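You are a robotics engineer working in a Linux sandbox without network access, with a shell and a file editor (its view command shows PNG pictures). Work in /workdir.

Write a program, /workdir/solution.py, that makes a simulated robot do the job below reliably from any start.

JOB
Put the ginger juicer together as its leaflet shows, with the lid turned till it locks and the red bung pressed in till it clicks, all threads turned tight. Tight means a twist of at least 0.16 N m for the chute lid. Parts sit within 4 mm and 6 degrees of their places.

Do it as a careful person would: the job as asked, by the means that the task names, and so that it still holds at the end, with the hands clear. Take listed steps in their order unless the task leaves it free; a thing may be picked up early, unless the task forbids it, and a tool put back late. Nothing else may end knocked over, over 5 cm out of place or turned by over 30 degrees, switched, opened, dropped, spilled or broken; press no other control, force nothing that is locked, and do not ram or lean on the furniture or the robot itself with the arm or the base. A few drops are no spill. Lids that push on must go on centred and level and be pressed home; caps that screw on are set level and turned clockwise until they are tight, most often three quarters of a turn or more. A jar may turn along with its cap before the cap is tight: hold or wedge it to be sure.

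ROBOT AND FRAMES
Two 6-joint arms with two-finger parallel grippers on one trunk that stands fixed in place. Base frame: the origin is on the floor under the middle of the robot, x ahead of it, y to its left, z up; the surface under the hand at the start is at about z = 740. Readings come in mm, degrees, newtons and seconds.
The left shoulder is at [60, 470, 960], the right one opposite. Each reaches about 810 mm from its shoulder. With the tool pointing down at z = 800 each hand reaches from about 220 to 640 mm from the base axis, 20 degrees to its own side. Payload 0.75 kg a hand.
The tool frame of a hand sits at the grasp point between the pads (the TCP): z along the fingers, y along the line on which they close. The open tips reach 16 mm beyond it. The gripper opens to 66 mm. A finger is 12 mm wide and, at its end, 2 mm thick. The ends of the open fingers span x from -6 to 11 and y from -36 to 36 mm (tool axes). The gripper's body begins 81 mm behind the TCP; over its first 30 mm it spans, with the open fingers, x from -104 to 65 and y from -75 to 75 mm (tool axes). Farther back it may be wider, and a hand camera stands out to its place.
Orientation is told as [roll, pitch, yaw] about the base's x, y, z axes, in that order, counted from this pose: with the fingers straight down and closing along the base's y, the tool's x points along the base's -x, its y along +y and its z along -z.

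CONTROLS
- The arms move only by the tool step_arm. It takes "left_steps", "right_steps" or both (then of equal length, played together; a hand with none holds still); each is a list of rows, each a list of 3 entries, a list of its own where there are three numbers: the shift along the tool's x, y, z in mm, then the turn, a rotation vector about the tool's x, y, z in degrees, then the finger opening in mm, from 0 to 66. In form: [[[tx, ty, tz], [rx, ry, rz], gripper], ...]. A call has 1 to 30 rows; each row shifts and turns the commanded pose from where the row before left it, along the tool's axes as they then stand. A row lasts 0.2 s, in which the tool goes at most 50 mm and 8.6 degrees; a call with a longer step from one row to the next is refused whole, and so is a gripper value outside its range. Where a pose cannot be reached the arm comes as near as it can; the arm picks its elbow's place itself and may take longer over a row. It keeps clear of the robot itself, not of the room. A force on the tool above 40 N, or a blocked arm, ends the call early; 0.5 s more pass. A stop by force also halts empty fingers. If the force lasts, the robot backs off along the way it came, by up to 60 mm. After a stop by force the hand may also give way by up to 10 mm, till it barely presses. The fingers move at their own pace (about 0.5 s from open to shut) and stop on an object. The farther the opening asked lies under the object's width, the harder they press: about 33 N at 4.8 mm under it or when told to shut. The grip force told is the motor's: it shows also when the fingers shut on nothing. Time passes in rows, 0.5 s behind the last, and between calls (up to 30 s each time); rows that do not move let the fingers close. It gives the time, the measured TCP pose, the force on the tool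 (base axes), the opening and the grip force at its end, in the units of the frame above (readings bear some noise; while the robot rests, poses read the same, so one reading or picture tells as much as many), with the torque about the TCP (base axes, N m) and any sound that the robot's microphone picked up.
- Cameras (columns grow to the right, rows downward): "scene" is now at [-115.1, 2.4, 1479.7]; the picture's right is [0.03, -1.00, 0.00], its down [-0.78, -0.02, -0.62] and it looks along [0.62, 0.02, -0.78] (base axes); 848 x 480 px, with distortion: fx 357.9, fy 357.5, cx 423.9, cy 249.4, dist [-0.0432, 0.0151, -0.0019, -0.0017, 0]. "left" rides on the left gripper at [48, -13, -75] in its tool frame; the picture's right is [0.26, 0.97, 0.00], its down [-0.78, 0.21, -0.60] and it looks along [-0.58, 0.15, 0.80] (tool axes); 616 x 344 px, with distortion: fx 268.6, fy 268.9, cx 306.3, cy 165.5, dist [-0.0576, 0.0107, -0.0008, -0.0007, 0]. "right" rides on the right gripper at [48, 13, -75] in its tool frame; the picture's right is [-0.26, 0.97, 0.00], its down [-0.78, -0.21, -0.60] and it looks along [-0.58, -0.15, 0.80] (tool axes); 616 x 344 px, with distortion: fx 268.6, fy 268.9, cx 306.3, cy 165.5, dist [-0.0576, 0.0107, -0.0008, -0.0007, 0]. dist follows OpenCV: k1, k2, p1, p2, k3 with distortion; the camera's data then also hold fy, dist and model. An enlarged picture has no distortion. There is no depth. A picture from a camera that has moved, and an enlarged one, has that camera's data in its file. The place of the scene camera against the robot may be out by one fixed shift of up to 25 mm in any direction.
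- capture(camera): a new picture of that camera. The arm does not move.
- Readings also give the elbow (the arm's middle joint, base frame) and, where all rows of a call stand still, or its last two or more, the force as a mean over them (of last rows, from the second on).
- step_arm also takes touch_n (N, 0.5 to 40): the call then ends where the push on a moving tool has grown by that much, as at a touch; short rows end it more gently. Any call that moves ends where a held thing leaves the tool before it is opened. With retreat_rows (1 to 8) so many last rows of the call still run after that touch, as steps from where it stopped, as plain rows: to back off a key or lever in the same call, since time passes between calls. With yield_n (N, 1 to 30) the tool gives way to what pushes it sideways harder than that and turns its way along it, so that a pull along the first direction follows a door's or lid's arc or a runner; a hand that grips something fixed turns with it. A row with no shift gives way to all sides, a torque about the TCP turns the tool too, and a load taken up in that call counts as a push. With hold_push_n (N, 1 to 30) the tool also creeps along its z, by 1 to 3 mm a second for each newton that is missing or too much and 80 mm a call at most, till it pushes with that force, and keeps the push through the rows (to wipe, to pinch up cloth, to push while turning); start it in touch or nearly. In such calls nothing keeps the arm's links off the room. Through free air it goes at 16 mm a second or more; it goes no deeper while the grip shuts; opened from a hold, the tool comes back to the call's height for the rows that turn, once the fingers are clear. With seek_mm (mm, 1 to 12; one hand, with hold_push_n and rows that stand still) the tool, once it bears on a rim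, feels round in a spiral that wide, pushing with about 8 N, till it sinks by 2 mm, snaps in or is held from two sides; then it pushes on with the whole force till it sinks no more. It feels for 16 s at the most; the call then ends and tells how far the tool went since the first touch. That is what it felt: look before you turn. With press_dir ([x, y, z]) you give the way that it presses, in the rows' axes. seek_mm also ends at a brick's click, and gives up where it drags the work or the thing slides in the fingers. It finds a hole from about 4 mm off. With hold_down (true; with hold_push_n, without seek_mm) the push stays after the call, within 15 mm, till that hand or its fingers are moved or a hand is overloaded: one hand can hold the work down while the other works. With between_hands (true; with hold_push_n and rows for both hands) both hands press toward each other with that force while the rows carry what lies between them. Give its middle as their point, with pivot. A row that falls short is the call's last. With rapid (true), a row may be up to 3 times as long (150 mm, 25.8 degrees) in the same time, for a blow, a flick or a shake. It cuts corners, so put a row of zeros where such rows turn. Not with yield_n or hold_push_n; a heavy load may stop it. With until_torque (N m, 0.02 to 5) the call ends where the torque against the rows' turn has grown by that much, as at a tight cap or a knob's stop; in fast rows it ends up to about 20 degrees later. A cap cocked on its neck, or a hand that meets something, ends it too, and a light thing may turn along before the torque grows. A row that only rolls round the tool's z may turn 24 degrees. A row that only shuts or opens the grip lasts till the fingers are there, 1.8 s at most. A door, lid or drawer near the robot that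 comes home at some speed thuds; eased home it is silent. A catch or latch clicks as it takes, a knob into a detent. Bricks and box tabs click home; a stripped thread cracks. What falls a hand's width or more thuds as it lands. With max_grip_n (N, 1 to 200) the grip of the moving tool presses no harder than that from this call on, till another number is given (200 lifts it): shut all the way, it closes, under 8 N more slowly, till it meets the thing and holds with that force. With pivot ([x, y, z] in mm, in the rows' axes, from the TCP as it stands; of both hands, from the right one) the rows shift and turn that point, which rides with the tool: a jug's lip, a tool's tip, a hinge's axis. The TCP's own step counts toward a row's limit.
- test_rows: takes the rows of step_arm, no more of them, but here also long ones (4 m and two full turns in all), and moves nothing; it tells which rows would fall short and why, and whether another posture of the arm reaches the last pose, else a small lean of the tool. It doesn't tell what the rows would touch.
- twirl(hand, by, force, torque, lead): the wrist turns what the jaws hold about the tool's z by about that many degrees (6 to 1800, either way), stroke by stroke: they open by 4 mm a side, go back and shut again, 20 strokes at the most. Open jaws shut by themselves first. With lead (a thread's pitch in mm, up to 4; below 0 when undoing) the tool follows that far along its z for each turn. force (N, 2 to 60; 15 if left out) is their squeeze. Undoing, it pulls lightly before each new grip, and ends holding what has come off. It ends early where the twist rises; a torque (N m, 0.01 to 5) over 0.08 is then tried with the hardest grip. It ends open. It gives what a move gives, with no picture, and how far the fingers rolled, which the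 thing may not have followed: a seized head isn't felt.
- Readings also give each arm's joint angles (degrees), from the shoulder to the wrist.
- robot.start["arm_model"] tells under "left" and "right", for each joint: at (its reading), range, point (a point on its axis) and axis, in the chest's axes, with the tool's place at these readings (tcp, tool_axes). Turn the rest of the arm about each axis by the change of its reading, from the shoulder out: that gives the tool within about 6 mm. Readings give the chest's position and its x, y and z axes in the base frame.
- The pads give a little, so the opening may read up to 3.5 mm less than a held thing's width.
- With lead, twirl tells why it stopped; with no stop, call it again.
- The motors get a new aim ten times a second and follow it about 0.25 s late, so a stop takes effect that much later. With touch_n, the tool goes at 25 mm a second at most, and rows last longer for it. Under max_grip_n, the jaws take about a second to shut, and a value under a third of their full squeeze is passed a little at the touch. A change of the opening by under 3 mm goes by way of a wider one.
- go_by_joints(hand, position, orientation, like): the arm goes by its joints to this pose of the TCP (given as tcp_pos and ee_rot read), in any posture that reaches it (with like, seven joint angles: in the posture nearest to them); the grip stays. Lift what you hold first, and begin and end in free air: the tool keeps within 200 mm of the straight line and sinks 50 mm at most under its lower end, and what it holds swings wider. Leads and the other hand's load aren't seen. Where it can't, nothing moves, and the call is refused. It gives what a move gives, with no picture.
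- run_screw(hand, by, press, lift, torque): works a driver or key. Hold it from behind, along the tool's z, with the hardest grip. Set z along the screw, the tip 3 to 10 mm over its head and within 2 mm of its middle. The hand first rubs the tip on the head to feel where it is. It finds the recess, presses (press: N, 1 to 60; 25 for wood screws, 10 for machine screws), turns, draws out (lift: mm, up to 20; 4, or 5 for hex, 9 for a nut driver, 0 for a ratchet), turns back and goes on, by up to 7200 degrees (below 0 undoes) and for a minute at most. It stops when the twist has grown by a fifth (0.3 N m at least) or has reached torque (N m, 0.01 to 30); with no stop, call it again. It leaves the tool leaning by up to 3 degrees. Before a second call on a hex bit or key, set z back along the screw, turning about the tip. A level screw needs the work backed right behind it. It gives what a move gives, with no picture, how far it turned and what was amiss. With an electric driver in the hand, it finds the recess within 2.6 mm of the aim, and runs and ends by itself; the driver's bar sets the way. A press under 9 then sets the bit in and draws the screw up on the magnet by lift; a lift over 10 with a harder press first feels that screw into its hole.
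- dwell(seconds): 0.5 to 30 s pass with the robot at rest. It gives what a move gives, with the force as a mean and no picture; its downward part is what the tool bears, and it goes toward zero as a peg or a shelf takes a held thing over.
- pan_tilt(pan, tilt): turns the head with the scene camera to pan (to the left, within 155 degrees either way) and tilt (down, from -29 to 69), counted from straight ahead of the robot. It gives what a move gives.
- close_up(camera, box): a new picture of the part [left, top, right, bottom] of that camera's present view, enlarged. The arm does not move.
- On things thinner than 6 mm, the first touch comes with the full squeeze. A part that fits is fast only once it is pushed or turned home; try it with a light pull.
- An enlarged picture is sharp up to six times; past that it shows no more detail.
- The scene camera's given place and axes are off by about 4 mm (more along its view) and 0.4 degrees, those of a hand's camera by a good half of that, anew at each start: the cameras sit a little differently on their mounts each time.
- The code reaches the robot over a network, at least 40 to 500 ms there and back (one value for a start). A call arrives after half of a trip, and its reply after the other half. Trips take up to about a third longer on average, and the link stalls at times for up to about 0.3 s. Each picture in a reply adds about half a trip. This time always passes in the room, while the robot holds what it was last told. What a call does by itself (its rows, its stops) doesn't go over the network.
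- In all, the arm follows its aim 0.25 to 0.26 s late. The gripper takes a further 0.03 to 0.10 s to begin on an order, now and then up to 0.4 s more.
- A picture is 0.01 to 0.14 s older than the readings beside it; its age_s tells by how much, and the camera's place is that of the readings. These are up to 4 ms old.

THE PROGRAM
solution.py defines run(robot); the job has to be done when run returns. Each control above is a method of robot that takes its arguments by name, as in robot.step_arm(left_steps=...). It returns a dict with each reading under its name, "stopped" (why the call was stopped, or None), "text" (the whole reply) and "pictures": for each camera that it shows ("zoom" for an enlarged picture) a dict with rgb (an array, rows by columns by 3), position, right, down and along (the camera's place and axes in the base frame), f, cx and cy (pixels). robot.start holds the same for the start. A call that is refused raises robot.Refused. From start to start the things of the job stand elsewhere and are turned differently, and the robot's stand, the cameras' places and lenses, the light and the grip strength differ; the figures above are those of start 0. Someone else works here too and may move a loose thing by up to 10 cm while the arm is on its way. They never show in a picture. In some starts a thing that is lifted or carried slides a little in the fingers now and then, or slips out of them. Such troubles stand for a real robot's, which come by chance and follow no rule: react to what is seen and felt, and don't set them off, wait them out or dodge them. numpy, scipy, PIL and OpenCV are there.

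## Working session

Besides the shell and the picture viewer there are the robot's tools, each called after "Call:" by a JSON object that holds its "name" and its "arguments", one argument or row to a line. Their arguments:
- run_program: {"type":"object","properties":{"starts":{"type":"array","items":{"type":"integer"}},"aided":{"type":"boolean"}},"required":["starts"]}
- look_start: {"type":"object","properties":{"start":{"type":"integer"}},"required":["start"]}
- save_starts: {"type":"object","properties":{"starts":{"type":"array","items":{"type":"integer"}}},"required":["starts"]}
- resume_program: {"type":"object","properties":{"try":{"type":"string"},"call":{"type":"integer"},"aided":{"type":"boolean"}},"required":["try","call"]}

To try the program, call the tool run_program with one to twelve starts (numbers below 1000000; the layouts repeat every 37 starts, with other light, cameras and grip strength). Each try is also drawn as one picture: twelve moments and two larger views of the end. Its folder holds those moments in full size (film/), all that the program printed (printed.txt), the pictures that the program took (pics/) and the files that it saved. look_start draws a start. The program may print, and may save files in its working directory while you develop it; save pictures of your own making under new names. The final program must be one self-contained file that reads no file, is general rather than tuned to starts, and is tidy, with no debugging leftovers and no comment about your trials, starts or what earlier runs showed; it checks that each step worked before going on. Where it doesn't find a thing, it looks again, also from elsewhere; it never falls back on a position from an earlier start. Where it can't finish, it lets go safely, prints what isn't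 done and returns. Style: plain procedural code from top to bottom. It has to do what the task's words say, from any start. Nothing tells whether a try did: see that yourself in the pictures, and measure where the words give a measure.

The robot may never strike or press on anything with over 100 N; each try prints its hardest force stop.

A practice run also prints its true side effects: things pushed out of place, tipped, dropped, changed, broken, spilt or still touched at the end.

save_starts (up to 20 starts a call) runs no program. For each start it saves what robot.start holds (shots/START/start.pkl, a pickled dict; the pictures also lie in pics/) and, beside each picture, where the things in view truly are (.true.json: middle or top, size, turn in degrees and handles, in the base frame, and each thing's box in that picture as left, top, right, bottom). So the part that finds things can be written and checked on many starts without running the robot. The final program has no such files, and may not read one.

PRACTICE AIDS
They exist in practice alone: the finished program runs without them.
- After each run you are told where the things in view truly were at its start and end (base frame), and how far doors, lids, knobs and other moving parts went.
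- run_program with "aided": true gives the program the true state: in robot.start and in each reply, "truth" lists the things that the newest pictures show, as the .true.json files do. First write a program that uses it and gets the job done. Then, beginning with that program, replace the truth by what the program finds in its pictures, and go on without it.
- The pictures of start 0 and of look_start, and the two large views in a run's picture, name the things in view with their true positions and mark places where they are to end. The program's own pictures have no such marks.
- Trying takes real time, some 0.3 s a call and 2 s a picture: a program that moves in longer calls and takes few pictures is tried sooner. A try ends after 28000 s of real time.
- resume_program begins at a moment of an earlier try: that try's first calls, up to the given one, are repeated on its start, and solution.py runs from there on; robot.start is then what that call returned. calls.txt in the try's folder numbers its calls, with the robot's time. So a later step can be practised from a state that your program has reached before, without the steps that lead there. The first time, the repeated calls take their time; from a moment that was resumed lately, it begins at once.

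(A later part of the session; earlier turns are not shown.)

```bash
cd /workdir && cat src/50_motion.py src/55_routes.py
```

```text
# ---------------------------------------------------------------- where a hand truly is

SAG = np.array([0.0, 0.15, 0.15, 0.4, 0.4, 0.0])
STICTION = np.array([0.11, 0.05, 0.08, 0.17, 0.19, 0.17])
LOAD_STICTION = np.array([0.0, 0.1, 0.1, 0.0, 0.0, 0.0])
SOFTNESS = np.array([0.15, 0.15, 0.15, 0.4, 0.4, 0.4])
ROOM_PIVOT = np.array([450.0, 0.0, 800.0])
OFFSET, FLEX, TOOL, ROOM, LOCAL = slice(0, 6), slice(6, 12), slice(12, 18), slice(18, 24), slice(24, 30)
ERROR_PRIOR = np.r_[0.8, 0.8, 1.0, 1.5, 1.5, 1.5, 0, 0.08, 0.08, 0.5, 0.5, 0, 3, 3, 3, 1.2, 1.2, 1.2,
                    11, 11, 3, 0.4, 0.4, 0.6, 0.9, 0.9, 0.9, 0.3, 0.3, 0.3]


def weight_torques(hand, q):
    """What the arm's own weight puts on each joint (N m)."""
    upper, fore, wrist, tool = links(hand, q)
    at_wrist = 7.8 * (tool[:3, 3] - 10 * tool[:3, 0] - 110 * tool[:3, 2] - wrist[:3, 3])
    at_elbow = at_wrist + (7.8 * FOREARM + 7.4 * 170) * fore[:3, 2]
    at_shoulder = at_elbow + (15.2 * UPPER_ARM + 7.8 * 200) * upper[:3, 2]
    pairs = ((upper[:3, 1], at_shoulder), (upper[:3, 1], at_elbow), (fore[:3, 2], at_wrist), (wrist[:3, 1], at_wrist))
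    return np.array([0.0] + [axis[1] * moment[0] - axis[0] * moment[1] for axis, moment in pairs] + [0.0]) / 1000


def new_arm(reply, hand):
    q = joints_for(hand, read_pose(reply, hand), 200)
    return dict(hand=hand, q=q, aim=q - SAG * weight_torques(hand, q), trim=np.zeros(6), opening=WIDEST,
                width=reply[hand + '_width'], error=np.zeros(30), doubt=np.diag(ERROR_PRIOR ** 2), held=None, grasp=None)


def true_pose(arm, q=None):
    """Where the fingers are in the room when the joints read q."""
    q, e = arm['q'] if q is None else q, arm['error']
    T = tool_at(arm['hand'], q + e[OFFSET] + e[FLEX] * weight_torques(arm['hand'], q)) @ twist(e[TOOL], np.zeros(3))
    T = twist(e[ROOM], ROOM_PIVOT) @ T
    return twist(e[LOCAL], T[:3, 3]) @ T


def joints_to(arm, T, slack=0.0):
    """The joint readings at which the fingers truly are at T, or None."""
    e = arm['error']
    T = inverse(twist(e[ROOM], ROOM_PIVOT)) @ twist(-e[LOCAL], T[:3, 3]) @ T @ inverse(twist(e[TOOL], np.zeros(3)))
    q = joints_for(arm['hand'], T, 30)
    if q is None:
        return None
    q = q - e[OFFSET] - e[FLEX] * weight_torques(arm['hand'], q)
    return q if (q > JOINT_LOW - slack).all() and (q < JOINT_HIGH + slack).all() else None


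def error_effects(arm):
    """How the true pose shifts and turns with each entry of the arm's error."""
    J, T = jacobian(arm['hand'], arm['q']), tool_at(arm['hand'], arm['q'])
    room = np.eye(6)
    room[:3, 3:] = np.radians(np.cross(np.eye(3), T[:3, 3] - ROOM_PIVOT)).T
    return np.hstack([J, J * weight_torques(arm['hand'], arm['q']), np.kron(np.eye(2), T[:3, :3]), room, np.eye(6)])


def learn_error(arm, shift, remaining):
    """Take in that a picture put the hand off by this shift, with this uncertainty left."""
    H = error_effects(arm)
    before = H @ arm['doubt'] @ H.T
    gain = arm['doubt'] @ H.T @ np.linalg.inv(before)
    arm['error'] = arm['error'] + gain @ shift
    arm['doubt'] = arm['doubt'] - gain @ (before - remaining) @ gain.T


def take_readings(arm, T):
    """Note a new reading of the tool. The local part of the error fades as the arm moves on."""
    q = joints_for(arm['hand'], T, 200)
    if q is None:
        return
    kept = np.ones(30)
    kept[LOCAL] = 0.985 * np.exp(-np.linalg.norm(q - arm['q']) / 40)
    arm['q'], arm['error'], arm['trim'] = q, arm['error'] * kept, arm['trim'] * kept[LOCAL]
    arm['doubt'] = arm['doubt'] * np.outer(kept, kept) + np.diag((1 - kept ** 2) * ERROR_PRIOR ** 2)


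# ---------------------------------------------------------------- moving an arm

class Trouble(Exception):
    """A step did not go as planned."""


def note_reply(job, arm, reply, aim):
    job['sounds'] += [line for line in reply['text'].splitlines() if line.startswith('heard')]
    if 'out of reach' in reply['text']:
        reply['stopped'] = reply['stopped'] or 'out of reach'
    take_readings(arm, read_pose(reply, arm['hand']))
    arm['width'] = reply[arm['hand'] + '_width']
    arm['aim'] = aim_for(arm, arm['q'], 0) if reply['stopped'] else aim
    if arm['held']:
        job['things'][arm['held']]['T'] = true_pose(arm) @ inverse(arm['grasp'])


def aim_for(arm, q, way):
    """What to ask of the joints so that they come to rest at q, each arriving from the side given by way."""
    load = weight_torques(arm['hand'], q)
    return q - SAG * load + (STICTION + LOAD_STICTION * np.abs(load)) * way + arm['trim']


def send(job, arm, aims, **options):
    """Drive the joints' aim through these points, one row each."""
    hand = arm['hand']
    poses = [tool_at(hand, arm['aim'])]
    for goal in (tool_at(hand, q) for q in aims):
        start, step = poses[-1], inverse(poses[-1]) @ goal
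        count = 1 + int(max(np.linalg.norm(step[:3, 3]) / 48, np.linalg.norm(turn_of(step[:3, :3])) / 8.3))
        poses += [between(start, goal, (k + 1) / count) for k in range(count)]
    steps = [inverse(a) @ b for a, b in zip(poses, poses[1:])]
    rows = [[step[:3, 3].tolist(), turn_of(step[:3, :3]).tolist(), float(arm['opening'])] for step in steps]
    for first in range(0, len(rows), 30):
        reply = job['robot'].step_arm(**{hand + '_steps': rows[first:first + 30]}, **options)
        note_reply(job, arm, reply, aims[-1])
        if reply['stopped']:
            break
    return reply


def drive(job, arm, path, **options):
    """Move through these joint readings."""
    aims, behind, way = [], arm['q'], np.zeros(6)
    for q in path:
        ahead = np.abs(q - behind) > 0.1
        way, behind = np.where(ahead, np.sign(q - behind), way), np.where(ahead, q, behind)
        aims.append(aim_for(arm, q, way))
    return send(job, arm, aims, **options)


def nudge(job, arm, T, free=True):
    """A short and exact move to T. In free air, what it misses by is trimmed off the moves that follow."""
    q = joints_to(arm, T, 5)
    if q is None or np.abs(q - arm['q']).max() > 25:
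        raise Trouble('a pose is out of reach')
    way = np.sign(q - arm['q']) * np.clip(np.abs(q - arm['q']) / 0.12, 0, 1)
    aim = aim_for(arm, q, way)
    asked = tool_at(arm['hand'], aim)
    try:
        reply = job['robot'].go_by_joints(
            hand=arm['hand'], position=asked[:3, 3].tolist(), like=np.insert(aim, 2, 0).tolist(),
            orientation=Rotation.from_matrix(asked[:3, :3] @ TOOL_DOWN).as_euler('xyz', degrees=True).tolist())
        note_reply(job, arm, reply, aim)
    except job['robot'].Refused as e:  # dev
        say('REFUSED', e)  # dev
        reply = send(job, arm, [aim])  # dev
    except job['robot'].Refused:
        reply = send(job, arm, [aim])
    if free and not reply['stopped']:
        arm['trim'] = np.clip(arm['trim'] + 0.35 * (q - arm['q']), -0.8, 0.8)
    return reply


def glide(job, arm, T, pace=8.0, **options):
    """Move the fingers along a straight line to T, by about so many mm a row."""
    start = true_pose(arm)
    length = max(np.linalg.norm(T[:3, 3] - start[:3, 3]), 4 * np.linalg.norm(turn_of(T[:3, :3] @ start[:3, :3].T)))
    count = int(length / pace) + 1
    path = [joints_to(arm, between(start, T, (k + 1) / count), 5) for k in range(count)]
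    if any(q is None for q in path) or np.abs(np.diff([arm['q']] + path, axis=0)).max() > 25:
        raise Trouble('a straight move is out of reach')
    return drive(job, arm, path, **options)


def miss(arm, T, point):
    """By how much a point that rides with the tool misses where it would be with the tool at T."""
    return apply(true_pose(arm), point) - apply(T, point)


def settle(job, arm, T, point=PAD, within=0.9, weights=(1, 1, 0.5)):
    """Go to T and correct till the point is there, as far as the sticky joints let it."""
    if np.linalg.norm(miss(arm, T, point)) > 12:
        glide(job, arm, T)
    for attempt in range(8):
        if np.linalg.norm(miss(arm, T, point) * weights) < within * (1 + 0.1 * attempt):
            break
        nudge(job, arm, T)
        say('  nudge', miss(arm, T, point), arm['trim'])  # dev


def set_fingers(job, arm, opening, **options):
    arm['opening'] = float(np.clip(opening, 0, WIDEST))
    return send(job, arm, [arm['aim']], **options)


def raised(T, by, direction=UP):
    return frame(T[:3, 3] + by * direction, T[:3, :3])


# ---------------------------------------------------------------- keeping clear

def ground_under(job, points):
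    inside = np.abs(apply(inverse(job['things']['board']['T']), points)[..., :2]) < BOARD_HALF + 2
    return np.where(points[..., 0] < DECK_X, DECK_Z, np.where(inside.all(-1), BOARD_Z, TABLE_Z))


def finger_bodies(T, width, shapes):
    return [dict(shape=shapes[side], T=T @ frame([0, side * width / 2, 0])) for side in (-1, 1)]


def arm_bodies(arm):
    """The fingers, the palm, the forearm and the upper arm, where they are now."""
    T = true_pose(arm)
    upper, fore, _, _ = links(arm['hand'], arm['q'])
    off = T @ inverse(tool_at(arm['hand'], arm['q']))
    return finger_bodies(T, arm['width'], FINGER_SCREENS) + [
        dict(shape=PALM, T=T), dict(shape=LIMB, T=off @ fore), dict(shape=LIMB, T=off @ upper)]


def surface(bodies):
    return np.vstack([apply(body['T'], body['shape']['skin'][:, :3]) for body in bodies])


def obstacles(job, without, more=()):
    """The surfaces of all things but one, ready for distance queries."""
    bodies = [thing for name, thing in job['things'].items() if name not in ('board', without)]
    return cKDTree(surface(bodies + job['fences'] + list(more)))


def other_arm(job, arm):
    return job['arms'][HANDS[arm['hand'] == 'left']]


def clearance(job, tree, points, far=45.0):
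    points = points[points[:, 2] < tree.maxes[2] + far]
    if not len(points):
        return far
    nearest = tree.query(points, distance_upper_bound=far)[0].min()
    return float(min(far, nearest, (points[:, 2] - ground_under(job, points)).min()))


def hand_points(width):
    """Surface points in the tool's frame: of the finger ends, and of the rest of the hand."""
    return (surface(finger_bodies(np.eye(4), width, FINGER_ENDS)),
            surface(finger_bodies(np.eye(4), width, FINGER_ROOTS) + [dict(shape=PALM, T=np.eye(4))]))


def forearm_points(hand, q):
    return apply(links(hand, q)[1], LIMB['skin'][:, :3])


def lifted_to(arm, q, height):
    """The same hand pose at a greater height, drawn back towards the shoulder as far as that needs."""
    T = true_pose(arm, q)
    if height <= T[2, 3]:
        return q
    back = unit((SHOULDER[arm['hand']] - T[:3, 3]) * [1, 1, 0])
    for retreat in np.arange(0, 160, 15):
        high = joints_to(arm, raised(raised(T, height - T[2, 3]), retreat, back), 4)
        if high is not None and np.abs(high - q).max() < 90:
            return high
    return q


def rows_through(hand, corners, pace=30.0):
    """Joint readings, one for each row, along straight stretches in joint space; slower at the corners."""
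    path = []
    for a, b in zip(corners, corners[1:]):
        if np.abs(b - a).max() < 0.01:
            continue
        poses = [tool_at(hand, a + (b - a) * s) for s in np.linspace(0, 1, 13)]
        longest = max(max(np.linalg.norm(B[:3, 3] - A[:3, 3]) / pace, np.linalg.norm(turn_of(B[:3, :3] @ A[:3, :3].T)) / 6.5)
                      for A, B in zip(poses, poses[1:]))
        weights = np.r_[0.4, np.ones(int(12 * longest)), 0.6, 0.3]
        path += [a + (b - a) * s for s in np.cumsum(weights) / weights.sum()]
    return path or [corners[-1]]


def route(job, arm, goal):
    """Corners of a way to the goal that keeps clear, and by how much it falls short of the clearance wanted."""
    tree = obstacles(job, arm['held'], arm_bodies(other_arm(job, arm)))
    points = np.vstack(hand_points(max(arm['opening'], arm['width'])))
    if arm['held']:
        points = np.vstack([points, apply(inverse(arm['grasp']), SHAPES[arm['held']]['skin'][::3, :3])])

    def room_at(q):
        return clearance(job, tree, np.vstack([apply(true_pose(arm, q), points), forearm_points(arm['hand'], q)]))

    ends = [(true_pose(arm, q)[:3, 3], max(room_at(q), 1.0)) for q in (arm['q'], goal)]
    ways = []
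    for height in (0, 850, 890, 930, 970, 1010, 1060, 1120, 1180):
        corners = [arm['q'], lifted_to(arm, arm['q'], height), lifted_to(arm, goal, height), goal]
        shortfall = 0.0
        for q in rows_through(arm['hand'], corners, 20.0):
            place = true_pose(arm, q)[:3, 3]
            wanted = min(32.0, *[0.7 * room + 0.2 * np.linalg.norm(place - end) for end, room in ends])
            shortfall = max(shortfall, 1 - room_at(q) / wanted)
            if ways and shortfall >= min(way[1] for way in ways):
                break
        ways.append((corners, shortfall))
        if shortfall <= 0:
            break
    return min(ways, key=lambda way: way[1])


def travel(job, arm, goal):
    """Go through free air to these joint readings."""
    if goal is None:
        raise Trouble('a pose is out of reach')
    corners, shortfall = route(job, arm, goal)
    if shortfall > 0.6:
        raise Trouble('there is no clear way')
    reply = drive(job, arm, rows_through(arm['hand'], corners))
    if reply['stopped']:
        raise Trouble('a move was stopped: %s' % reply['stopped'])


def park(job, arm):
    rest = joints_for(arm['hand'], frame([215, np.sign(SHOULDER[arm['hand']][1]) * 520, 1120], TOOL_DOWN))
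    rest[5] = np.clip(arm['q'][5], -150, 150)
    if np.abs(rest - arm['q']).max() > 4:
        travel(job, arm, rest)
```

```bash
cd /workdir && cat src/60_looking.py src/70_planning.py src/80_handling.py src/85_fastening.py
```

```text
# ---------------------------------------------------------------- looking with a hand's camera

def calibrate_camera(arm, reply):
    """Find where the camera sits on the hand, from the outline of the fingers in its picture."""
    view = view_of(reply['pictures'][arm['hand']])
    view['T'] = arm['nominal'] = inverse(read_pose(reply, arm['hand'])) @ view['T']
    fit([view], finger_bodies(np.eye(4), arm['width'], FINGER_ENDS), [freedom([view], view['T'][:3, 3], 2.3, 0.2)], guesses=60)
    arm['camera'] = view['T']


def hand_view(job, arm):
    view = view_of(job['robot'].capture(camera=arm['hand'])['pictures'][arm['hand']])
    take_readings(arm, view['T'] @ inverse(arm['nominal']))
    T = true_pose(arm)
    view['T'], view['screens'] = T @ arm['camera'], finger_bodies(T, arm['width'], FINGER_SCREENS)
    if arm['held']:
        job['things'][arm['held']]['T'] = T @ inverse(arm['grasp'])
    return view


def middle_of(thing):
    return apply(thing['T'], thing['shape']['middle'])


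def play(job, name, mm):
    """The freedom of a thing that may be off by about so many mm, staying on what it rests on."""
    thing = job['things'][name]
    members = [job['things'][n] for n in ['base'] + job['mounted']] if name == 'base' else [thing]
    degrees = np.degrees(mm / thing['shape']['reach'])
    spin = degrees if name in ('base', 'bowl', 'auger') else 0.01
    if name in job['mounted'] or thing['T'][2, 2] > 0.9995:
        lean = 0.5 if name in job['mounted'] else 0.02
        return freedom(members, thing['T'][:3, 3], [mm, mm, lean], [lean, lean, spin], thing['T'][:3, :3])
    return freedom(members, middle_of(thing), mm, [degrees, degrees, spin], thing['T'][:3, :3])


def scene_view(job, centre, size):
    """An enlarged picture from the head's camera that spans about so many mm around a point."""
    wide = job['scene']
    pixel, depth = project(wide, centre)
    height, width = wide['image'].shape[:2]
    half = np.clip(size * wide['f'][0] / depth[0] / height, 1 / 6, 1) * np.array([width, height]) / 2
    middle = np.clip(pixel[0], half, [width, height] - half)
    view = view_of(job['robot'].close_up(camera='scene', box=np.r_[middle - half, middle + half].tolist())['pictures']['zoom'])
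    view['T'] = job['scene shift'] @ view['T']
    view['screens'] = [body for arm in job['arms'].values() for body in arm_bodies(arm)]
    return view


def in_view(view, thing):
    pixels, depth = project(view, middle_of(thing))
    margin = -view['f'][0] * thing['shape']['reach'] / max(depth[0], 30)
    return bool(in_picture(view, pixels, depth, margin)[0] and depth[0] < 1.6 * view['f'][0])


def fit_held(job, arm, view):
    """Find how the held part sits between the fingers; gives the freedom that it is left with."""
    thing, T = job['things'][arm['held']], true_pose(arm)
    start, tries = thing['T'], []
    for mm, degrees, guesses in (([1.5, 0.8, 1.5], [2, 3, 2], 40), ([5, 2, 5], [5, 14, 10], 150)):
        thing['T'] = start
        slip = freedom([thing], apply(T, PAD), mm, degrees, T[:3, :3])
        share = fit([view], [thing], [slip], guesses=guesses)[0][0]
        tries.append((share - 0.04 * len(tries), thing['T'], slip))
        if share > 0.9:
            break
    _, thing['T'], slip = max(tries, key=lambda t: t[0])
    return dict(slip, root=np.linalg.cholesky(4 * slip['doubt'] + 0.1 * np.eye(6)))


def look(job, arm, from_head=None, **loose):
    """Take a picture with the hand's camera, and one of a point from the head if asked, and correct by them the
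    hand's pose, its load and the loose things (name=mm).

    Gives, for each thing in view, the share of its edges that were seen and their number.
    """
    things, views = job['things'], [hand_view(job, arm)]
    if from_head is not None:
        views.append(scene_view(job, from_head, 190))
    slips = [fit_held(job, arm, views[0])] if arm['held'] else []
    names = [name for name, thing in things.items()
             if name in ('board', 'base', arm['held']) or any(in_view(view, thing) for view in views)]
    before = {name: thing['T'] for name, thing in things.items()}
    H = error_effects(arm)
    rig = dict(members=[views[0]] + views[0]['screens'] + [things[arm['held']] for _ in slips], pivot=true_pose(arm)[:3, 3],
               root=np.linalg.cholesky(H @ arm['doubt'] @ H.T))
    freedoms = [rig] + slips + [play(job, name, mm) for name, mm in loose.items() if name in names]
    guesses = int(np.clip(25 * np.abs(rig['root'][:3]).max() + 15 * max(loose.values(), default=0), 30, 250))
    seen = dict(zip(names, fit(views, [things[name] for name in names], freedoms, guesses=guesses)))
    standing = np.array([seen[name] for name in names if name != arm['held']])
    seen['all'] = (standing[:, 0] @ standing[:, 1] / max(standing[:, 1].sum(), 1), int(standing[:, 1].sum()))
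    if seen['all'][0] > 0.45 and seen['all'][1] > 30:
        learn_error(arm, rig['shift'], rig['doubt'])
    else:
        for name, T in before.items():
            things[name]['T'] = T
    if arm['held']:
        arm['grasp'] = inverse(things[arm['held']]['T']) @ true_pose(arm)
    report_look(job, arm, views, seen, rig)  # dev
    return seen


# ---------------------------------------------------------------- choosing grasps

TILTS = (-50, -40, -30, -15, 0, 12, 22, 30, 37, 44, 50, 57)
AZIMUTHS = range(0, 360, 15)


def grasp_on(grip, azimuth, tilt):
    """The tool's pose in a part's frame; a positive tilt brings the hand's camera over the part."""
    R = about_z(azimuth) @ about_y(tilt) @ TOOL_DOWN
    along_wall = -(tilt + 6) ** 3 / 20000 if grip[0] else 0
    return frame(about_z(azimuth) @ [along_wall, grip[0], grip[1]] - R @ PAD, R)


def grips_of(name):
    """The ways to hold a part; a wall can be pinched on either side."""
    return [(side * radius, height, thickness) for radius, height, thickness in PARTS[name]['grips']
            for side in ((-1, 1) if radius else (1,))]


def opening_for(grip, letting_go=False):
    return min(WIDEST, grip[2] + (9 if letting_go else 20))


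def way_out(T):
    """The direction nearest to straight up in which the fingers slide off what lies between them."""
    return unit(UP - T[2, 1] * T[:3, 1])


def stance(job, arm, tree, T, points, retreat, least=2.5):
    """What speaks against having the fingers at T and drawing them back from there, and the joints for T."""
    q = joints_to(arm, T)
    high = None if q is None else joints_to(arm, raised(T, 1, retreat))
    if high is None or np.abs(high - q).max() > 40:
        return np.inf, np.zeros(6)
    tips = clearance(job, tree, apply(T, points[0]), 12.0)
    rest = clearance(job, tree, np.vstack([apply(T, points[1]), forearm_points(arm['hand'], q)]), 30.0) if tips > least else 0
    if rest < 7:
        return np.inf, q
    spare = np.min([q - JOINT_LOW, JOINT_HIGH - q, high - JOINT_LOW, JOINT_HIGH - high], axis=0)
    cramp = (np.maximum(1 - spare / [20, 8, 22, 30, 20, 10], 0) ** 2).sum()
    return 2.5 * cramp + 2 * (1 - tips / 12) ** 2 + 4 * (1 - rest / 30) ** 2 + 0.3 * abs(q[3]) / 90, q


def stances(job, arm, name, T, rise, letting_go):
    """For every grip, tilt and azimuth: the cost and the joints of holding a part that stands at T."""
    tree, grips = obstacles(job, name), grips_of(name)
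    costs = np.full((len(grips), len(TILTS), len(AZIMUTHS)), np.inf)
    joints = np.zeros(costs.shape + (6,))
    if np.linalg.norm(T[:3, 3] - SHOULDER[arm['hand']]) > 900:
        return costs, joints
    for g, grip in enumerate(grips):
        points = hand_points(opening_for(grip, letting_go))
        for t, tilt in enumerate(TILTS):
            for a, azimuth in enumerate(AZIMUTHS):
                grasp = grasp_on(grip, azimuth, tilt)
                cost, joints[g, t, a] = stance(job, arm, tree, T @ grasp, points, rise * way_out(T @ grasp))
                if cost < np.inf and gap_to(SHAPES[name], apply(grasp, points[1][::2])).min() > 5:
                    costs[g, t, a] = cost
    return costs, joints


def best_move(arm, name, taking, leaving):
    """The best pairing of a stance for taking a part with one for leaving it."""
    tilts = np.array(TILTS)[None, :, None, None]
    pinched = np.array([grip[0] != 0 for grip in grips_of(name)])[:, None, None, None]
    swings = np.abs(taking[1][:, :, :, None] - leaving[1][:, :, None, :])
    costs = (taking[0][..., None] + leaving[0][:, :, None, :] + pinched * (1.5 * name.endswith('cup') + (tilts / 48) ** 6) + ((tilts - 30) / 40) ** 2 + (tilts / 60) ** 4
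             + (swings[..., 3] / 140) ** 4 + (swings[..., 5] / 200) ** 4)
    if name == 'bowl':
        costs = costs + np.where(np.eye(len(AZIMUTHS)), 0, np.inf)
    g, t, a, b = np.unravel_index(costs.argmin(), costs.shape)
    grip = grips_of(name)[g]
    return dict(cost=costs.min(), arm=arm, grip=grip, tilt=TILTS[t], grasp=grasp_on(grip, AZIMUTHS[a], TILTS[t]),
                spin=frame(R=about_z(AZIMUTHS[b] - AZIMUTHS[a])))


def seat_of(job, name):
    """Where a part belongs now: on the axis of the part that takes it."""
    base, into = job['things']['base']['T'], PARTS[name]['into']
    if into == 'base':
        return base @ frame(PARTS[name]['seat'])
    if name == 'bung':
        return frame(apply(job['things'][into]['T'], PARTS[name]['seat'] - PARTS[into]['seat']), base[:3, :3])
    T = base @ frame(PARTS[name]['seat'])
    mouth = T[2, 3] + PARTS[name]['entry']
    axis = job['things'][into]['T']
    T[:2, 3] = apply(axis, [0, 0, mouth - axis[2, 3]])[:2]
    return T


def free_spots(job, name, count):
    """Places on the board, between the arms, where a part can be stood up for the other hand."""
    board, radius = job['things']['board']['T'], np.hypot(*SHAPES[name]['skin'][:, :2].T).max()
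    others = surface([thing for other, thing in job['things'].items() if other not in (name, 'board')])
    foot = 46 if name == 'bowl' else radius
    grid = np.stack(np.meshgrid(*[np.arange(-half + foot + 6, half - foot - 6, 10) for half in BOARD_HALF], [12.0]), -1)
    spots = apply(board, grid.reshape(-1, 3))
    room = cKDTree(others[:, :2]).query(spots[:, :2])[0] - radius
    farthest = np.max([np.linalg.norm((spots - at)[:, :2], axis=1) for at in SHOULDER.values()], axis=0)
    merit = np.where(room > 12, 2.5 * np.minimum(room, 50) - np.maximum(farthest, 560), -np.inf)
    chosen = []
    while len(chosen) < count and merit.max() > -np.inf:
        chosen.append(spots[merit.argmax()])
        merit[np.linalg.norm(spots - chosen[-1], axis=1) < 55] = -np.inf
    return [frame(spot, job['things']['base']['T'][:3, :3]) for spot in chosen]


def plan_move(job, name):
    """The next move for a part: to its seat, or to a spot from which it gets there more easily."""
    arms, seat = job['arms'].values(), seat_of(job, name)
    rise = PARTS[name]['entry'] + 18 - PARTS[name]['fall']
    taking = [stances(job, arm, name, job['things'][name]['T'], 45, False) for arm in arms]
    seating = [stances(job, arm, name, raised(seat, PARTS[name]['fall']), rise, True) for arm in arms]
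    moves = [dict(best_move(arm, name, *pair), spot=None) for arm, *pair in zip(arms, taking, seating)]
    for spot in free_spots(job, name, 6):
        if min(move['cost'] for move in moves) < 4.5:
            break
        there = [stances(job, arm, name, spot, 45, False) for arm in arms]
        onward = min(best_move(arm, name, *pair)['cost'] for arm, *pair in zip(arms, there, seating))
        for arm, *pair in zip(arms, taking, there):
            move = best_move(arm, name, *pair)
            moves.append(dict(move, cost=0.5 * move['cost'] + onward + 2.0, spot=spot))
    move = min(moves, key=lambda m: m['cost'])
    if move['cost'] == np.inf:
        raise Trouble('no hand can take the %s to its place' % name)
    return move


# ---------------------------------------------------------------- taking and placing

def well_seen(seen, name, share=0.55):
    return name in seen and seen[name][0] > share and seen[name][1] >= 20


def take(job, name, move):
    """Grasp a part as planned and lift it."""
    arm, thing, grasp = move['arm'], job['things'][name], move['grasp']
    out = way_out(thing['T'] @ grasp)
    ends = hand_points(opening_for(move['grip']))[0]
    near = surface([thing])
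    near = near[np.linalg.norm(np.cross(near - apply(thing['T'] @ grasp, PAD), out), axis=1) < move['grip'][2] / 2 + 14]
    depth = (near @ out).max() - (apply(thing['T'] @ grasp, ends) @ out).min()
    arm['opening'] = opening_for(move['grip'])
    travel(job, arm, joints_to(arm, raised(thing['T'] @ grasp, depth + 28, out), 4))
    if not well_seen(look(job, arm, **{name: 2.0}), name):
        raise Trouble('the %s is not where it was' % name)
    settle(job, arm, raised(thing['T'] @ grasp, depth + 5, out), within=2.0)
    if not well_seen(look(job, arm, **{name: 0.7}), name):
        raise Trouble('the %s is not where it was' % name)
    settle(job, arm, raised(thing['T'] @ grasp, depth + 3, out), within=1.0 if arm['opening'] == WIDEST else 1.6)
    glide(job, arm, thing['T'] @ grasp, 5)
    if np.linalg.norm(miss(arm, thing['T'] @ grasp, PAD)) > 1.8:
        glide(job, arm, thing['T'] @ grasp, 5)
    say('take miss', miss(arm, thing['T'] @ grasp, PAD))  # dev
    arm['held'], arm['grasp'], arm['grip'] = name, inverse(thing['T']) @ true_pose(arm), move['grip']
    off_centre = apply(inverse(arm['grasp']), grasp[:3, 3])[1]
    arm['grasp'] = arm['grasp'] @ frame([0, off_centre, 0])
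    set_fingers(job, arm, 0)
    say('width', arm['width'])  # dev
    glide(job, arm, raised(true_pose(arm), 30), 6)
    if not well_seen(look(job, arm), name):
        raise Trouble('the %s is not in the hand' % name)


def put(job, name, move):
    """Bring the held part over its seat or spot, lower it and let go."""
    arm, info, thing = move['arm'], PARTS[name], job['things'][name]
    seated = move['spot'] is None
    entry, fall = (info['entry'], info['fall']) if seated else (0, 0)

    def home():
        return (seat_of(job, name) if seated else move['spot']) @ move['spin']

    def hand_at(height):
        return raised(home() @ arm['grasp'], height)

    def foot():
        return inverse(arm['grasp'])[:3, 3]

    loose = {'base': 0.3, info['into']: 0.4} if seated else {}
    travel(job, arm, joints_to(arm, hand_at(entry + 20), 4))
    for height in (entry + 7, entry + 3):
        if not well_seen(look(job, arm, apply(home(), entry * UP) if seated else None, **loose), name):
            raise Trouble('the %s is no longer in the hand' % name)
        settle(job, arm, hand_at(height), foot(), within=2.0 if height > entry + 5 or not seated else 0.9)
        say('hover miss', miss(arm, hand_at(height), foot()))  # dev
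    if entry - 9 > fall + 5:
        glide(job, arm, hand_at(entry - 9), 4)
        look(job, arm)
        say('entry miss', miss(arm, hand_at(entry - 9), foot()))  # dev
    if name == 'bung':
        for k in range(3):
            nudge(job, arm, hand_at(fall), False); say('down', miss(arm, hand_at(fall), foot()))
            if miss(arm, hand_at(fall), foot())[2] < 1: break
    else:
        glide(job, arm, hand_at(fall if fall else -1.5), 4)
    look(job, arm)
    say('seat miss', miss(arm, hand_at(fall), foot()))  # dev
    if job.get('stop') == name and seated:  # dev
        return  # dev
    arm['held'] = None
    set_fingers(job, arm, opening_for(move['grip'], True))
    thing['T'] = raised(home(), 6.3 if name == 'bung' and seated else 0)
    if seated:
        job['mounted'].append(name)
    glide(job, arm, raised(true_pose(arm), max(SHAPES[name]['skin'][:, 2].max() - move['grip'][1] - fall, 0) + 24), 7)
    look(job, arm, middle_of(thing), **{name: 1.0})


# ---------------------------------------------------------------- pressing the bung home

SPOUT_UNDERSIDE = 13.0
BUNG_HEIGHT = 22.2


def pinch_on(azimuth, pitch, side, height):
    """The tool's pose in the bowl's frame with one finger over the bung and one under the spout."""
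    z = about_z(azimuth) @ about_y(pitch) @ [1.0, 0, 0]
    y = about_z(azimuth) @ about_y(pitch) @ (side * UP)
    R = np.column_stack([np.cross(y, z), y, z])
    return frame([PARTS['bung']['seat'][0], 0, height] - R @ PAD, R)


def plan_pinch(job, height, opening):
    """The best arm and direction from which to squeeze the bung into the spout."""
    tree, bowl, points = obstacles(job, None), job['things']['bowl']['T'], hand_points(opening)
    options = [(np.inf, None, None)]
    for arm in job['arms'].values():
        for azimuth in range(-120, 121, 10):
            for pitch in (5, 9, 13):
                for side in (-1, 1):
                    T = bowl @ pinch_on(azimuth, pitch, side, height)
                    cost = stance(job, arm, tree, T, points, -45 * T[:3, 2], 1.5)[0] + ((pitch - 5) / 6) ** 2
                    options.append((cost, arm, (azimuth, pitch, side)))
    return min(options, key=lambda option: option[0])


def press_bung(job):
    """Squeeze bung and spout between the fingers, so that the bowl does not tip, till the bung clicks."""
    things = job['things']
    top = apply(inverse(things['bowl']['T']) @ things['bung']['T'], [0, 0, BUNG_HEIGHT])[2]
    height, opening = (top + SPOUT_UNDERSIDE) / 2 + 0.5, top - SPOUT_UNDERSIDE + 10
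    cost, arm, way = plan_pinch(job, height, opening)
    if arm is None:
        raise Trouble('no hand can reach under the spout')
    say('PINCH', arm['hand'], way, cost, top)  # dev

    def hand_at(back):
        return things['bowl']['T'] @ pinch_on(*way, height) @ frame([0, 0, -back])

    park(job, other_arm(job, arm))
    arm['opening'] = opening
    travel(job, arm, joints_to(arm, hand_at(48), 4))
    for back in (24, 20):
        look(job, arm, base=0.3, bowl=0.5, bung=0.7)
        settle(job, arm, hand_at(back), within=1.2, weights=(0.7, 0.7, 1))
        say('miss', miss(arm, hand_at(back), PAD))  # dev
    glide(job, arm, hand_at(0), 5)
    look(job, arm, bung=0.5)
    settle(job, arm, hand_at(0), within=1.6, weights=(1, 1, 0.7))
    say('miss', miss(arm, hand_at(0), PAD))  # dev
    heard = len(job['sounds'])
    set_fingers(job, arm, 0)
    say('pinch', arm['width'], last_text())  # dev
    look(job, arm); say(tr_line('bowl', 'bung'))  # dev
    set_fingers(job, arm, opening - 3)
    glide(job, arm, raised(true_pose(arm), -48, true_pose(arm)[:3, 2]), 7)
    look(job, arm, bowl=1.0, bung=2.0); say(tr_line('bowl', 'bung'))  # dev


# ---------------------------------------------------------------- turning the lid

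def plan_strokes(job):
    """The arm, tilt and azimuths for the longest easy clockwise stroke around the lid's chute."""
    tree, points, grip = obstacles(job, 'lid'), hand_points(WIDEST), grips_of('lid')[0]
    best = (0.0, None)
    for arm in job['arms'].values():
        for tilt in (-60, -52, -44, -36, -28, 44, 57):
            outward = bearing(job['things']['lid']['T'][:3, 3] - SHOULDER[arm['hand']]) + (180 if tilt > 0 else 0)
            arc, worth, before = [], 0.0, None
            for azimuth in outward + np.arange(55, -56, -5):
                T = frame(job['things']['lid']['T'][:3, 3]) @ grasp_on(grip, azimuth, tilt)
                cost, q = stance(job, arm, tree, T, points, 25 * UP)
                if cost > 2.2 or (arc and np.abs(q - before).max() > 20):
                    arc, worth = [], 0.0
                if cost <= 2.2:
                    arc, worth, before = arc + [azimuth], worth + 1 / (1 + cost) / (1 + (tilt / 80) ** 2), q
                    if worth > best[0]:
                        best = (worth, (arm, tilt, arc[0], arc[-1]))
    if best[1] is None or best[1][2] - best[1][3] < 15:
        raise Trouble('no hand can turn the lid')
    return best[1]


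def circle(job, arm, pose_at, start, end, step=4.0, **options):
    """Move the fingers through the poses for the azimuths from start to end."""
    path = [joints_to(arm, pose_at(a), 5) for a in np.linspace(start, end, 2 + int(abs(end - start) / step))[1:]]
    if any(q is None for q in path):
        raise Trouble('a turn is out of reach')
    return drive(job, arm, path, **options)
```

```bash
cd /workdir && cat solution.py; echo ------; cat dev/harness.py dev/truthjob.py dev/load.py dev/tools.py dev/plan_all.py dev/looks.py dev/pr.sh; ls runs; ls shots/2 shots/2/*
```

```text
exec(open('/workdir/dev/harness.py').read())
def run(robot):
    job=restore(robot,'/workdir/runs/024_start2/state330.pkl'); job['stop']=None; things=job['things']
    try:
        arm=job['arms']['right']; set_fingers(job,arm,66,max_grip_n=200); glide(job,arm,raised(true_pose(arm),30))
        for n in ('hopper','pusher'): mount_all(job,[n]); say(tr_line('lid','hopper','pusher'))
        for a in job['arms'].values(): park(job,a)
    finally:
        job['robot'].save(); print(job['sounds']); print('.'*1500)
------
import sys; sys.path.insert(0,'/workdir/dev')
exec(open('/workdir/dev/load.py').read()); exec(open('/workdir/dev/truthjob.py').read())
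from devlib import Log
JOB={}
def say(*a): print(f"[{len(JOB['robot'].log)-1+JOB.get('call0',0)}]",*a,flush=True)
def latest_truth():
    return {KEY[t['name']]:t for n,k,r in JOB['robot'].log[-2:] for t in r.get('truth',[]) if t['name'] in KEY}
def report_look(job,arm,views,seen,rig):
    k=len(job['robot'].log)-1+job.get('call0',0); th=job['things']
    names=[n for n in seen if n!='all']
    for i,view in enumerate(views):
        img=overlay(view,[th[n] for n in names],scale=924/view['image'].shape[1])
        Image.fromarray(img[:516]).save(f'look{k-len(views)+1+i:03d}.jpg',quality=88)
    tr=latest_truth(); msg=''
    for n in names:
        if n in tr and (n==arm['held'] or n==job.get('focus')):
            c=apply(th[n]['T'],np.array([0,0,SHAPES[n]['skin'][:,2].max()/2])-np.array(OFFS.get(n,[0,0,0.])))
            msg+=f" {n}: est-true {(c-tr[n]['centre']).round(1)} tilt {angle_between(th[n]['T'][:3,2],UP):.1f}/{tr[n]['tilt']} foot {tr[n]['foot_top_z'][0]}"
    say('look',arm['hand'][0],' '.join(f"{n[:5]}={a:.2f}/{b}" for n,(a,b) in seen.items() if b>15),'shift',rig['shift'].round(1),msg)
def checkpoint(job):
    k=len(job['robot'].log)-1+job.get('call0',0)
    d={a:b for a,b in job.items() if a not in('robot','things','fences')}; d['things']={n:{a:b for a,b in t.items() if a!='shape'} for n,t in job['things'].items()}; d['fences']=job['fences']
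    pickle.dump(d,open(f'state{k:03d}.pkl','wb')); say('checkpoint')
def restore(robot,path):
    d=pickle.load(open(path,'rb')); JOB.update(d); JOB['robot']=Log(robot); JOB['call0']=int(path[-7:-4])
    for n,t in JOB['things'].items(): t['shape']=SHAPES[n]
    for a in JOB['arms'].values(): a.setdefault('trim',np.zeros(6))
    return JOB
def truth_job(robot,s):
    robot=Log(robot); st=robot.start
    JOB.update(robot=robot,things=things_from_truth(truth_of(s)),mounted=[],fences=[],sounds=[],arms={h:new_arm(st,h) for h in HANDS})
    for a in JOB['arms'].values(): calibrate_camera(a,st)
    return JOB
def start_no(): return int(os.getcwd().split('start')[-1].split('_')[0])
def truth_scene(job):
    r=job['robot']; r.pan_tilt(pan=0,tilt=50); v=view_of(r.capture(camera='scene')['pictures']['scene']); job['scene']=v; job['scene shift']=np.eye(4); T0=v['T'].copy()
    B=list(job['things'].values())
    V=[scene_view(job,job['things']['board']['T'][:3,3]+[0,y,20],420) for y in (-220,220)]
    f=freedom([v]+V,v['T'][:3,3],12,0.5); fit([v],B,[f],guesses=200)
    f=freedom([v]+V,job['things']['board']['T'][:3,3],3,0.4); s=fit(V,B,[f],guesses=30)
    job['scene shift']=v['T']@inverse(T0); say('scene',v['T'][:3,3]-T0[:3,3],np.round([a for a,b in s],2))
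def mount_all(job,names):
    for n in names:
        job['focus']=n
        while n not in job['mounted']:
            checkpoint(job)
            m=plan_move(job,n); say('PLAN',n,m['arm']['hand'],m['grip'],m['tilt'],round(m['cost'],1),'relay' if m['spot'] is not None else '')
            park(job,other_arm(job,m['arm']))
            take(job,n,m); put(job,n,m)
            if m['arm']['held']: job['move']={k:v for k,v in m.items() if k!='arm'}; checkpoint(job); return
    checkpoint(job)
def tr_line(*names):
    t=latest_truth(); return ' '.join(f"{n}:{t[n]['centre']} y{t[n]['yaw']:.0f} t{t[n]['tilt']} {t[n]['foot_top_z']}" for n in names if n in t)
def last_text(n=1):
    return [l for l in JOB['robot'].log[-n][2]['text'].splitlines() if not re.match(r'(time|left_|right_|chest|head|.* joints allow)',l)]
def last_force(h): 
    r=[r for n,k,r in JOB['robot'].log if h+'_ft_force' in r][-1]; return r[h+'_ft_force'],r[h+'_ft_torque']
import re
OFFS={'base':[0,-2.5,0],'bowl':[1,-9.5,0]}
def pose_from_truth(n,t,board):
    S=SHAPES[n]; R=about_z(t['yaw']); c=np.array(t['centre'],float); h=S['skin'][:,2].max()
    if t['tilt']>45:
        R=about_z(t['yaw'])@about_y(90) if LIE==0 else about_z(t['yaw']+LIE)@about_y(t['tilt'])
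    elif t['tilt']>0:
        l=apply(inverse(board),c)[:2]; k=np.argmax(np.abs(l)-BOARD_HALF); out=board[:3,k]*np.sign(l[k])
        R=turn(np.cross(UP,out)*t['tilt'])@R
    else: return frame(np.r_[c[:2],t['foot_top_z'][0]]+R@np.array(OFFS.get(n,[0,0,0.])),R)
    return frame(c+R@(np.array(OFFS.get(n,[0,0,0.]))-[0,0,h/2]),R)
LIE=0
def things_from_truth(tr):
    board=pose_from_truth('board',tr['board'],None)
    return {n:dict(shape=SHAPES[n],T=pose_from_truth(n,t,board)) for n,t in tr.items()}
def report_look(*a): pass
import glob as _g
for _f in sorted(_g.glob('/workdir/src/*.py'))+['/workdir/dev/tools.py']:
    exec(compile(open(_f).read(),_f,'exec'),globals())
import json, glob, pickle, os, time
from PIL import Image
np.set_printoptions(precision=2,suppress=True,linewidth=200)
def load_view(path):
    path=path.replace('.png','')
    p=json.load(open(path+'.json')); p['rgb']=np.array(Image.open(path+'.png').convert('RGB')); return view_of(p)
def overlay(view,bodies,others=(),crop=None,scale=1,gamma=0.7):
    img=((np.clip(view['image'],0,255)/255)**gamma*255).astype(np.uint8)
    E=[edges_in(view,b,list(bodies)+list(others)) for b in bodies]
    x0=y0=0
    if crop is not None:
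        if np.isscalar(crop):
            c=project(view,apply(bodies[0]['T'],bodies[0]['shape']['middle']))[0][0]; x0,y0=int(c[0]-crop/2),int(c[1]-crop/2); w=h=crop
        else: x0,y0,w,h=crop
        img=cv2.warpAffine(img,np.float32([[1,0,-x0],[0,1,-y0]]),(w,h))
    img=cv2.resize(img,None,fx=scale,fy=scale,interpolation=cv2.INTER_CUBIC)
    for P,px,n in E:
        if not len(px): continue
        off,st=edge_peaks(edge_profiles(view,px,n,5),5); met=((np.abs(off)<1.1)&(st>0.15)).any(1)
        for (u,v),m in zip(px,met):
            cv2.circle(img,(int(((u-x0+.5)*scale-.5)*16),int(((v-y0+.5)*scale-.5)*16)),18,(0,90,255) if m else (255,0,255),-1,cv2.LINE_AA,4)
    return img
def sheet(imgs,cols,path='/tmp/m.png'):
    h=max(i.shape[0] for i in imgs); w=max(i.shape[1] for i in imgs)
    M=np.zeros((h*((len(imgs)+cols-1)//cols),w*cols,3),np.uint8)
    for k,i in enumerate(imgs): M[k//cols*h:k//cols*h+i.shape[0],k%cols*w:k%cols*w+i.shape[1]]=i
    Image.fromarray(M).save(path)
KEY={'juicer base':'base','juice cup':'juice cup','froth sieve':'sieve','pulp cup':'pulp cup','juicing bowl':'bowl','wiper cage':'cage','strainer screen':'strainer','juicer auger':'auger','feed hopper':'hopper','ginger pusher':'pusher','spout bung':'bung','chute lid':'lid','bung holder':'holder','juicer prep board':'board'}
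def truth_of(s):
    out={}
    for c in ('scene','left','right'):
        for t in json.load(open(f'/workdir/shots/{s%37}/pics/000_{c}.true.json'))['things']:
            if t['name'] in KEY: out[KEY[t['name']]]=t
    return out
exec(open('/workdir/dev/load.py').read()); exec(open('/workdir/dev/truthjob.py').read())
import sys
for s in map(int,sys.argv[1:]):
    st=pickle.load(open(f'/workdir/shots/{s}/start.pkl','rb')); tr=truth_of(s)
    if len(tr)<14: print(s,'missing',set(SHAPES)-set(tr)); 
    if 'board' not in tr: continue
    job=dict(things=things_from_truth(tr),mounted=[],fences=[],arms={h:new_arm(st,h) for h in HANDS})
    for h,a in job['arms'].items(): a['q']=joints_for(h,frame([215,np.sign(SHOULDER[h][1])*520,1120],TOOL_DOWN))
    out=[]; t=time.time()
    for n in PARTS:
        if n in job['things']:
          for k in range(3):
            try: m=plan_move(job,n)
            except Trouble: out.append(n[:4]+':FAIL'); break
            out.append(f"{n[:4]}:{m['arm']['hand'][0]}{m['tilt']}{'p' if m['grip'][0] else ''}{'>' if m['spot'] is not None else ''}={m['cost']:.1f}")
            if m['spot'] is None: break
            job['things'][n]['T']=m['spot']@m['spin']
        job['things'][n]=dict(shape=SHAPES[n],T=seat_of(job,n)); job['mounted'].append(n)
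    print(s,job['things']['base']['T'][:2,3].round(),round(tr['base']['yaw']),' '.join(out),round(time.time()-t),flush=True)
import sys,glob,numpy as np
from PIL import Image
d=glob.glob(f'/workdir/runs/{sys.argv[1]}*')[0]
ims=[Image.open(f'{d}/look{int(k):03d}.jpg') for k in sys.argv[2:]]
w,h=ims[0].size; c=2 if len(ims)<=4 else 3; k=1 if c==2 else 2/3
w,h=int(w*k),int(h*k); M=Image.new('RGB',(w*min(c,len(ims)),h*((len(ims)+c-1)//c)))
for i,im in enumerate(ims): M.paste(im.resize((w,h),Image.LANCZOS),(i%c*w,i//c*h))
M.save('/tmp/m.png')
#!/bin/bash
# pr.sh RUN [from-call] : short view of a run's print-out
d=$(ls -d /workdir/runs/$1* | head -1)
awk -v f=${2:-0} '{n=$1; gsub(/[][]/,"",n); if (n+0>=f || $1 !~ /^\[/) print}' $d/printed.txt | grep -v '^\.\.\.\.' | sed -E 's/ (board|holde|base|juice|pulp |sieve|bowl|bung|cage|strai|auger|lid|hoppe|pushe)=0\.[7-9][0-9]\/[0-9]+//g; s/ [a-z ]{3,5}=1\.00\/[0-9]+//g; s/  +/ /g; s/\[ /[/g; s/ \]/]/g' | cut -c1-200
003_start0
004_start1
004_start3
005_start1
005_start3
006_start3
007_start1
008_start3
009_start0
009_start13
009_start2
009_start25
009_start31
010_start22
010_start31
011_start0
011_start3
012_start0
013_start0
013_start2
014_start2
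015_start2
016_start2
017_start2
018_start2
019_start2
020_start2
021_start2
022_start2
023_start2
024_start2
025_start2
026_start2
shots/2/start.pkl

shots/2:
pics
start.pkl

shots/2/pics:
000_left.json
000_left.png
000_left.true.json
000_right.json
000_right.png
000_right.true.json
000_scene.json
000_scene.png
000_scene.true.json
```

View /workdir/start0/pics/000_scene.png

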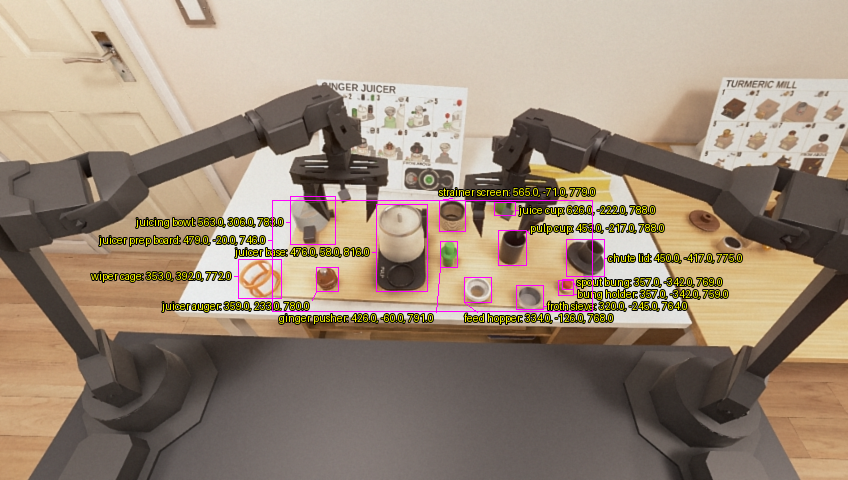

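```bash
cd /workdir && ls runs/009_start0 runs/009_start0/pics | head -70 | tr '\n' ' '; echo; python3 - <<'E'
import json,glob
for f in sorted(glob.glob('/workdir/runs/009_start0/pics/*.json'))[-10:]:
    p=json.load(open(f)); print(f[-20:],{k:v for k,v in p.items() if k in('f','cx','cy','along','width','height','box')})
E
cat dev/devlib.py; cat shots/3/pics/000_scene.true.json | head -c 1500
```

```text
runs/009_start0: calls.txt film film.png names.json pics printed.txt solution.py  runs/009_start0/pics: 000_left.json 000_left.png 000_right.json 000_right.png 000_scene.json 000_scene.png 003_scene.json 003_scene.png 004_zoom.json 004_zoom.png 005_zoom.json 005_zoom.png 006_zoom.json 006_zoom.png 007_zoom.json 007_zoom.png 008_zoom.json 008_zoom.png 009_zoom.json 009_zoom.png 010_zoom.json 010_zoom.png 011_zoom.json 011_zoom.png 012_zoom.json 012_zoom.png 013_zoom.json 013_zoom.png 014_zoom.json 014_zoom.png 015_zoom.json 015_zoom.png 016_zoom.json 016_zoom.png 018_zoom.json 018_zoom.png 019_zoom.json 019_zoom.png 020_zoom.json 020_zoom.png 021_zoom.json 021_zoom.png 022_zoom.json 022_zoom.png 023_zoom.json 023_zoom.png 024_zoom.json 024_zoom.png 
0/pics/014_zoom.json {'along': [0.644, -0.0009, -0.765], 'f': 2087.9, 'cx': -422.6, 'cy': -7.6}
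0/pics/015_zoom.json {'along': [0.644, -0.0009, -0.765], 'f': 2080.5, 'cx': -540.9, 'cy': 182.4}
0/pics/016_zoom.json {'along': [0.644, -0.0009, -0.765], 'f': 1116.8, 'cx': 957.1, 'cy': 127.8}
0/pics/018_zoom.json {'along': [0.644, -0.0009, -0.765], 'f': 1132.3, 'cx': 600.8, 'cy': 127.7}
0/pics/019_zoom.json {'along': [0.644, -0.0009, -0.765], 'f': 1128.7, 'cx': 247.1, 'cy': 128.0}
0/pics/020_zoom.json {'along': [0.644, -0.0009, -0.765], 'f': 1104.9, 'cx': -105.8, 'cy': 129.3}
0/pics/021_zoom.json {'along': [0.644, -0.0009, -0.765], 'f': 1124.3, 'cx': 875.0, 'cy': 361.5}
0/pics/022_zoom.json {'along': [0.644, -0.0009, -0.765], 'f': 1135.2, 'cx': 572.8, 'cy': 363.4}
0/pics/023_zoom.json {'along': [0.644, -0.0009, -0.765], 'f': 1132.3, 'cx': 275.4, 'cy': 364.0}
0/pics/024_zoom.json {'along': [0.644, -0.0009, -0.765], 'f': 1114.7, 'cx': -24.8, 'cy': 361.7}
import numpy as np, pickle, time
from scipy.spatial.transform import Rotation as Rot
R0=np.diag([-1.,1,-1])
def read_pose(r,h):
    T=np.eye(4); T[:3,:3]=Rot.from_euler('xyz',r[h+'_ee_rot'],degrees=True).as_matrix()@R0; T[:3,3]=r[h+'_tcp_pos']; return T
def rpy(R): return Rot.from_matrix(R@R0.T).as_euler('xyz',degrees=True)
def pose(p,yaw=0,tilt=0,roll=0):
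    T=np.eye(4); T[:3,:3]=Rot.from_euler('ZY',[yaw,-tilt],degrees=True).as_matrix()@R0@Rot.from_euler('z',roll,degrees=True).as_matrix(); T[:3,3]=p; return T
def rows(A,B,w,mm=40,deg=7):
    rv=Rot.from_matrix(A[:3,:3].T@B[:3,:3]).as_rotvec()
    n=int(max(1,np.ceil(np.linalg.norm(B[:3,3]-A[:3,3])/mm),np.ceil(np.degrees(np.linalg.norm(rv))/deg)))
    out=[]
    for i in range(n):
        R=A[:3,:3]@Rot.from_rotvec(rv*i/n).as_matrix()
        out.append([(R.T@(B[:3,3]-A[:3,3])/n).tolist(),np.degrees(rv/n).tolist(),w])
    return out
class Log:
    def __init__(s,robot): s.r=robot; s.log=[('start',{},s.strip(robot.start))]; s.start=robot.start; s.Refused=robot.Refused
    def strip(s,r): return {k:({c:{a:b for a,b in p.items() if a!='rgb'} for c,p in v.items()} if k=='pictures' else v) for k,v in r.items() if k not in('scene','left','right','zoom')}
    def __getattr__(s,n):
        def f(**k):
            t=time.time(); r=getattr(s.r,n)(**k); d=s.strip(r); d['wall']=time.time()-t; s.log.append((n,k,d)); return r
        return f
    def save(s): pickle.dump(s.log,open('log.pkl','wb'))
{"time_s": 0.0, "things": [{"name": "juicer base", "centre": [584.0, 78.0, 816.0], "size": [272.0, 125.0, 128.0], "yaw": 70.0, "tilt": 0, "foot_top_z": [752.0, 880.0], "box": [324, 144, 437, 220]}, {"name": "juice cup", "centre": [471.0, -243.0, 788.0], "size": [57.0, 57.0, 72.0], "yaw": -24.0, "tilt": 0, "foot_top_z": [752.0, 824.0], "box": [504, 194, 535, 235]}, {"name": "froth sieve", "centre": [419.0, -112.0, 764.0], "size": [58.0, 58.0, 24.0], "yaw": 70.0, "tilt": 0, "foot_top_z": [752.0, 776.0], "box": [449, 228, 476, 252]}, {"name": "pulp cup", "centre": [425.0, 83.0, 788.0], "size": [57.0, 57.0, 72.0], "yaw": 175.0, "tilt": 0, "foot_top_z": [752.0, 824.0], "box": [358, 213, 388, 255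]}, {"name": "juicing bowl", "centre": [628.0, 411.0, 783.0], "size": [182.0, 108.0, 62.0], "yaw": -60.0, "tilt": 0, "foot_top_z": [752.0, 814.0], "box": [208, 158, 285, 199]}, {"name": "wiper cage", "centre": [474.0, 475.0, 774.0], "size": [79.0, 79.0, 50.0], "yaw": 100.0, "tilt": 15, "foot_top_z": [738.0, 810.0], "box": [178, 205, 224, 245]}, {"name": "strainer screen", "centre": [322.0, 228.0, 779.0], "size": [68.0, 68.0, 55.0], "yaw": 12.0, "tilt": 0, "foot_top_z": [752.0, 807.0], "box": [279, 257, 318, 298]}, {"name": "juicer auger", "centre": [292.0, 327.0, 773.0], "size": [50.0, 48.0, 56.0], "yaw": 88.0, "tilt": 25, "foot_top_z": [738.0, 809.0], "box": [236, 282, 265, 307]}, {"name": "feed hopper", "centre": [422.0, 176.0, 768.0], "size": [59.0, 59.0, 32.0], "yaw": -18.0, "tilt": 0, 
```

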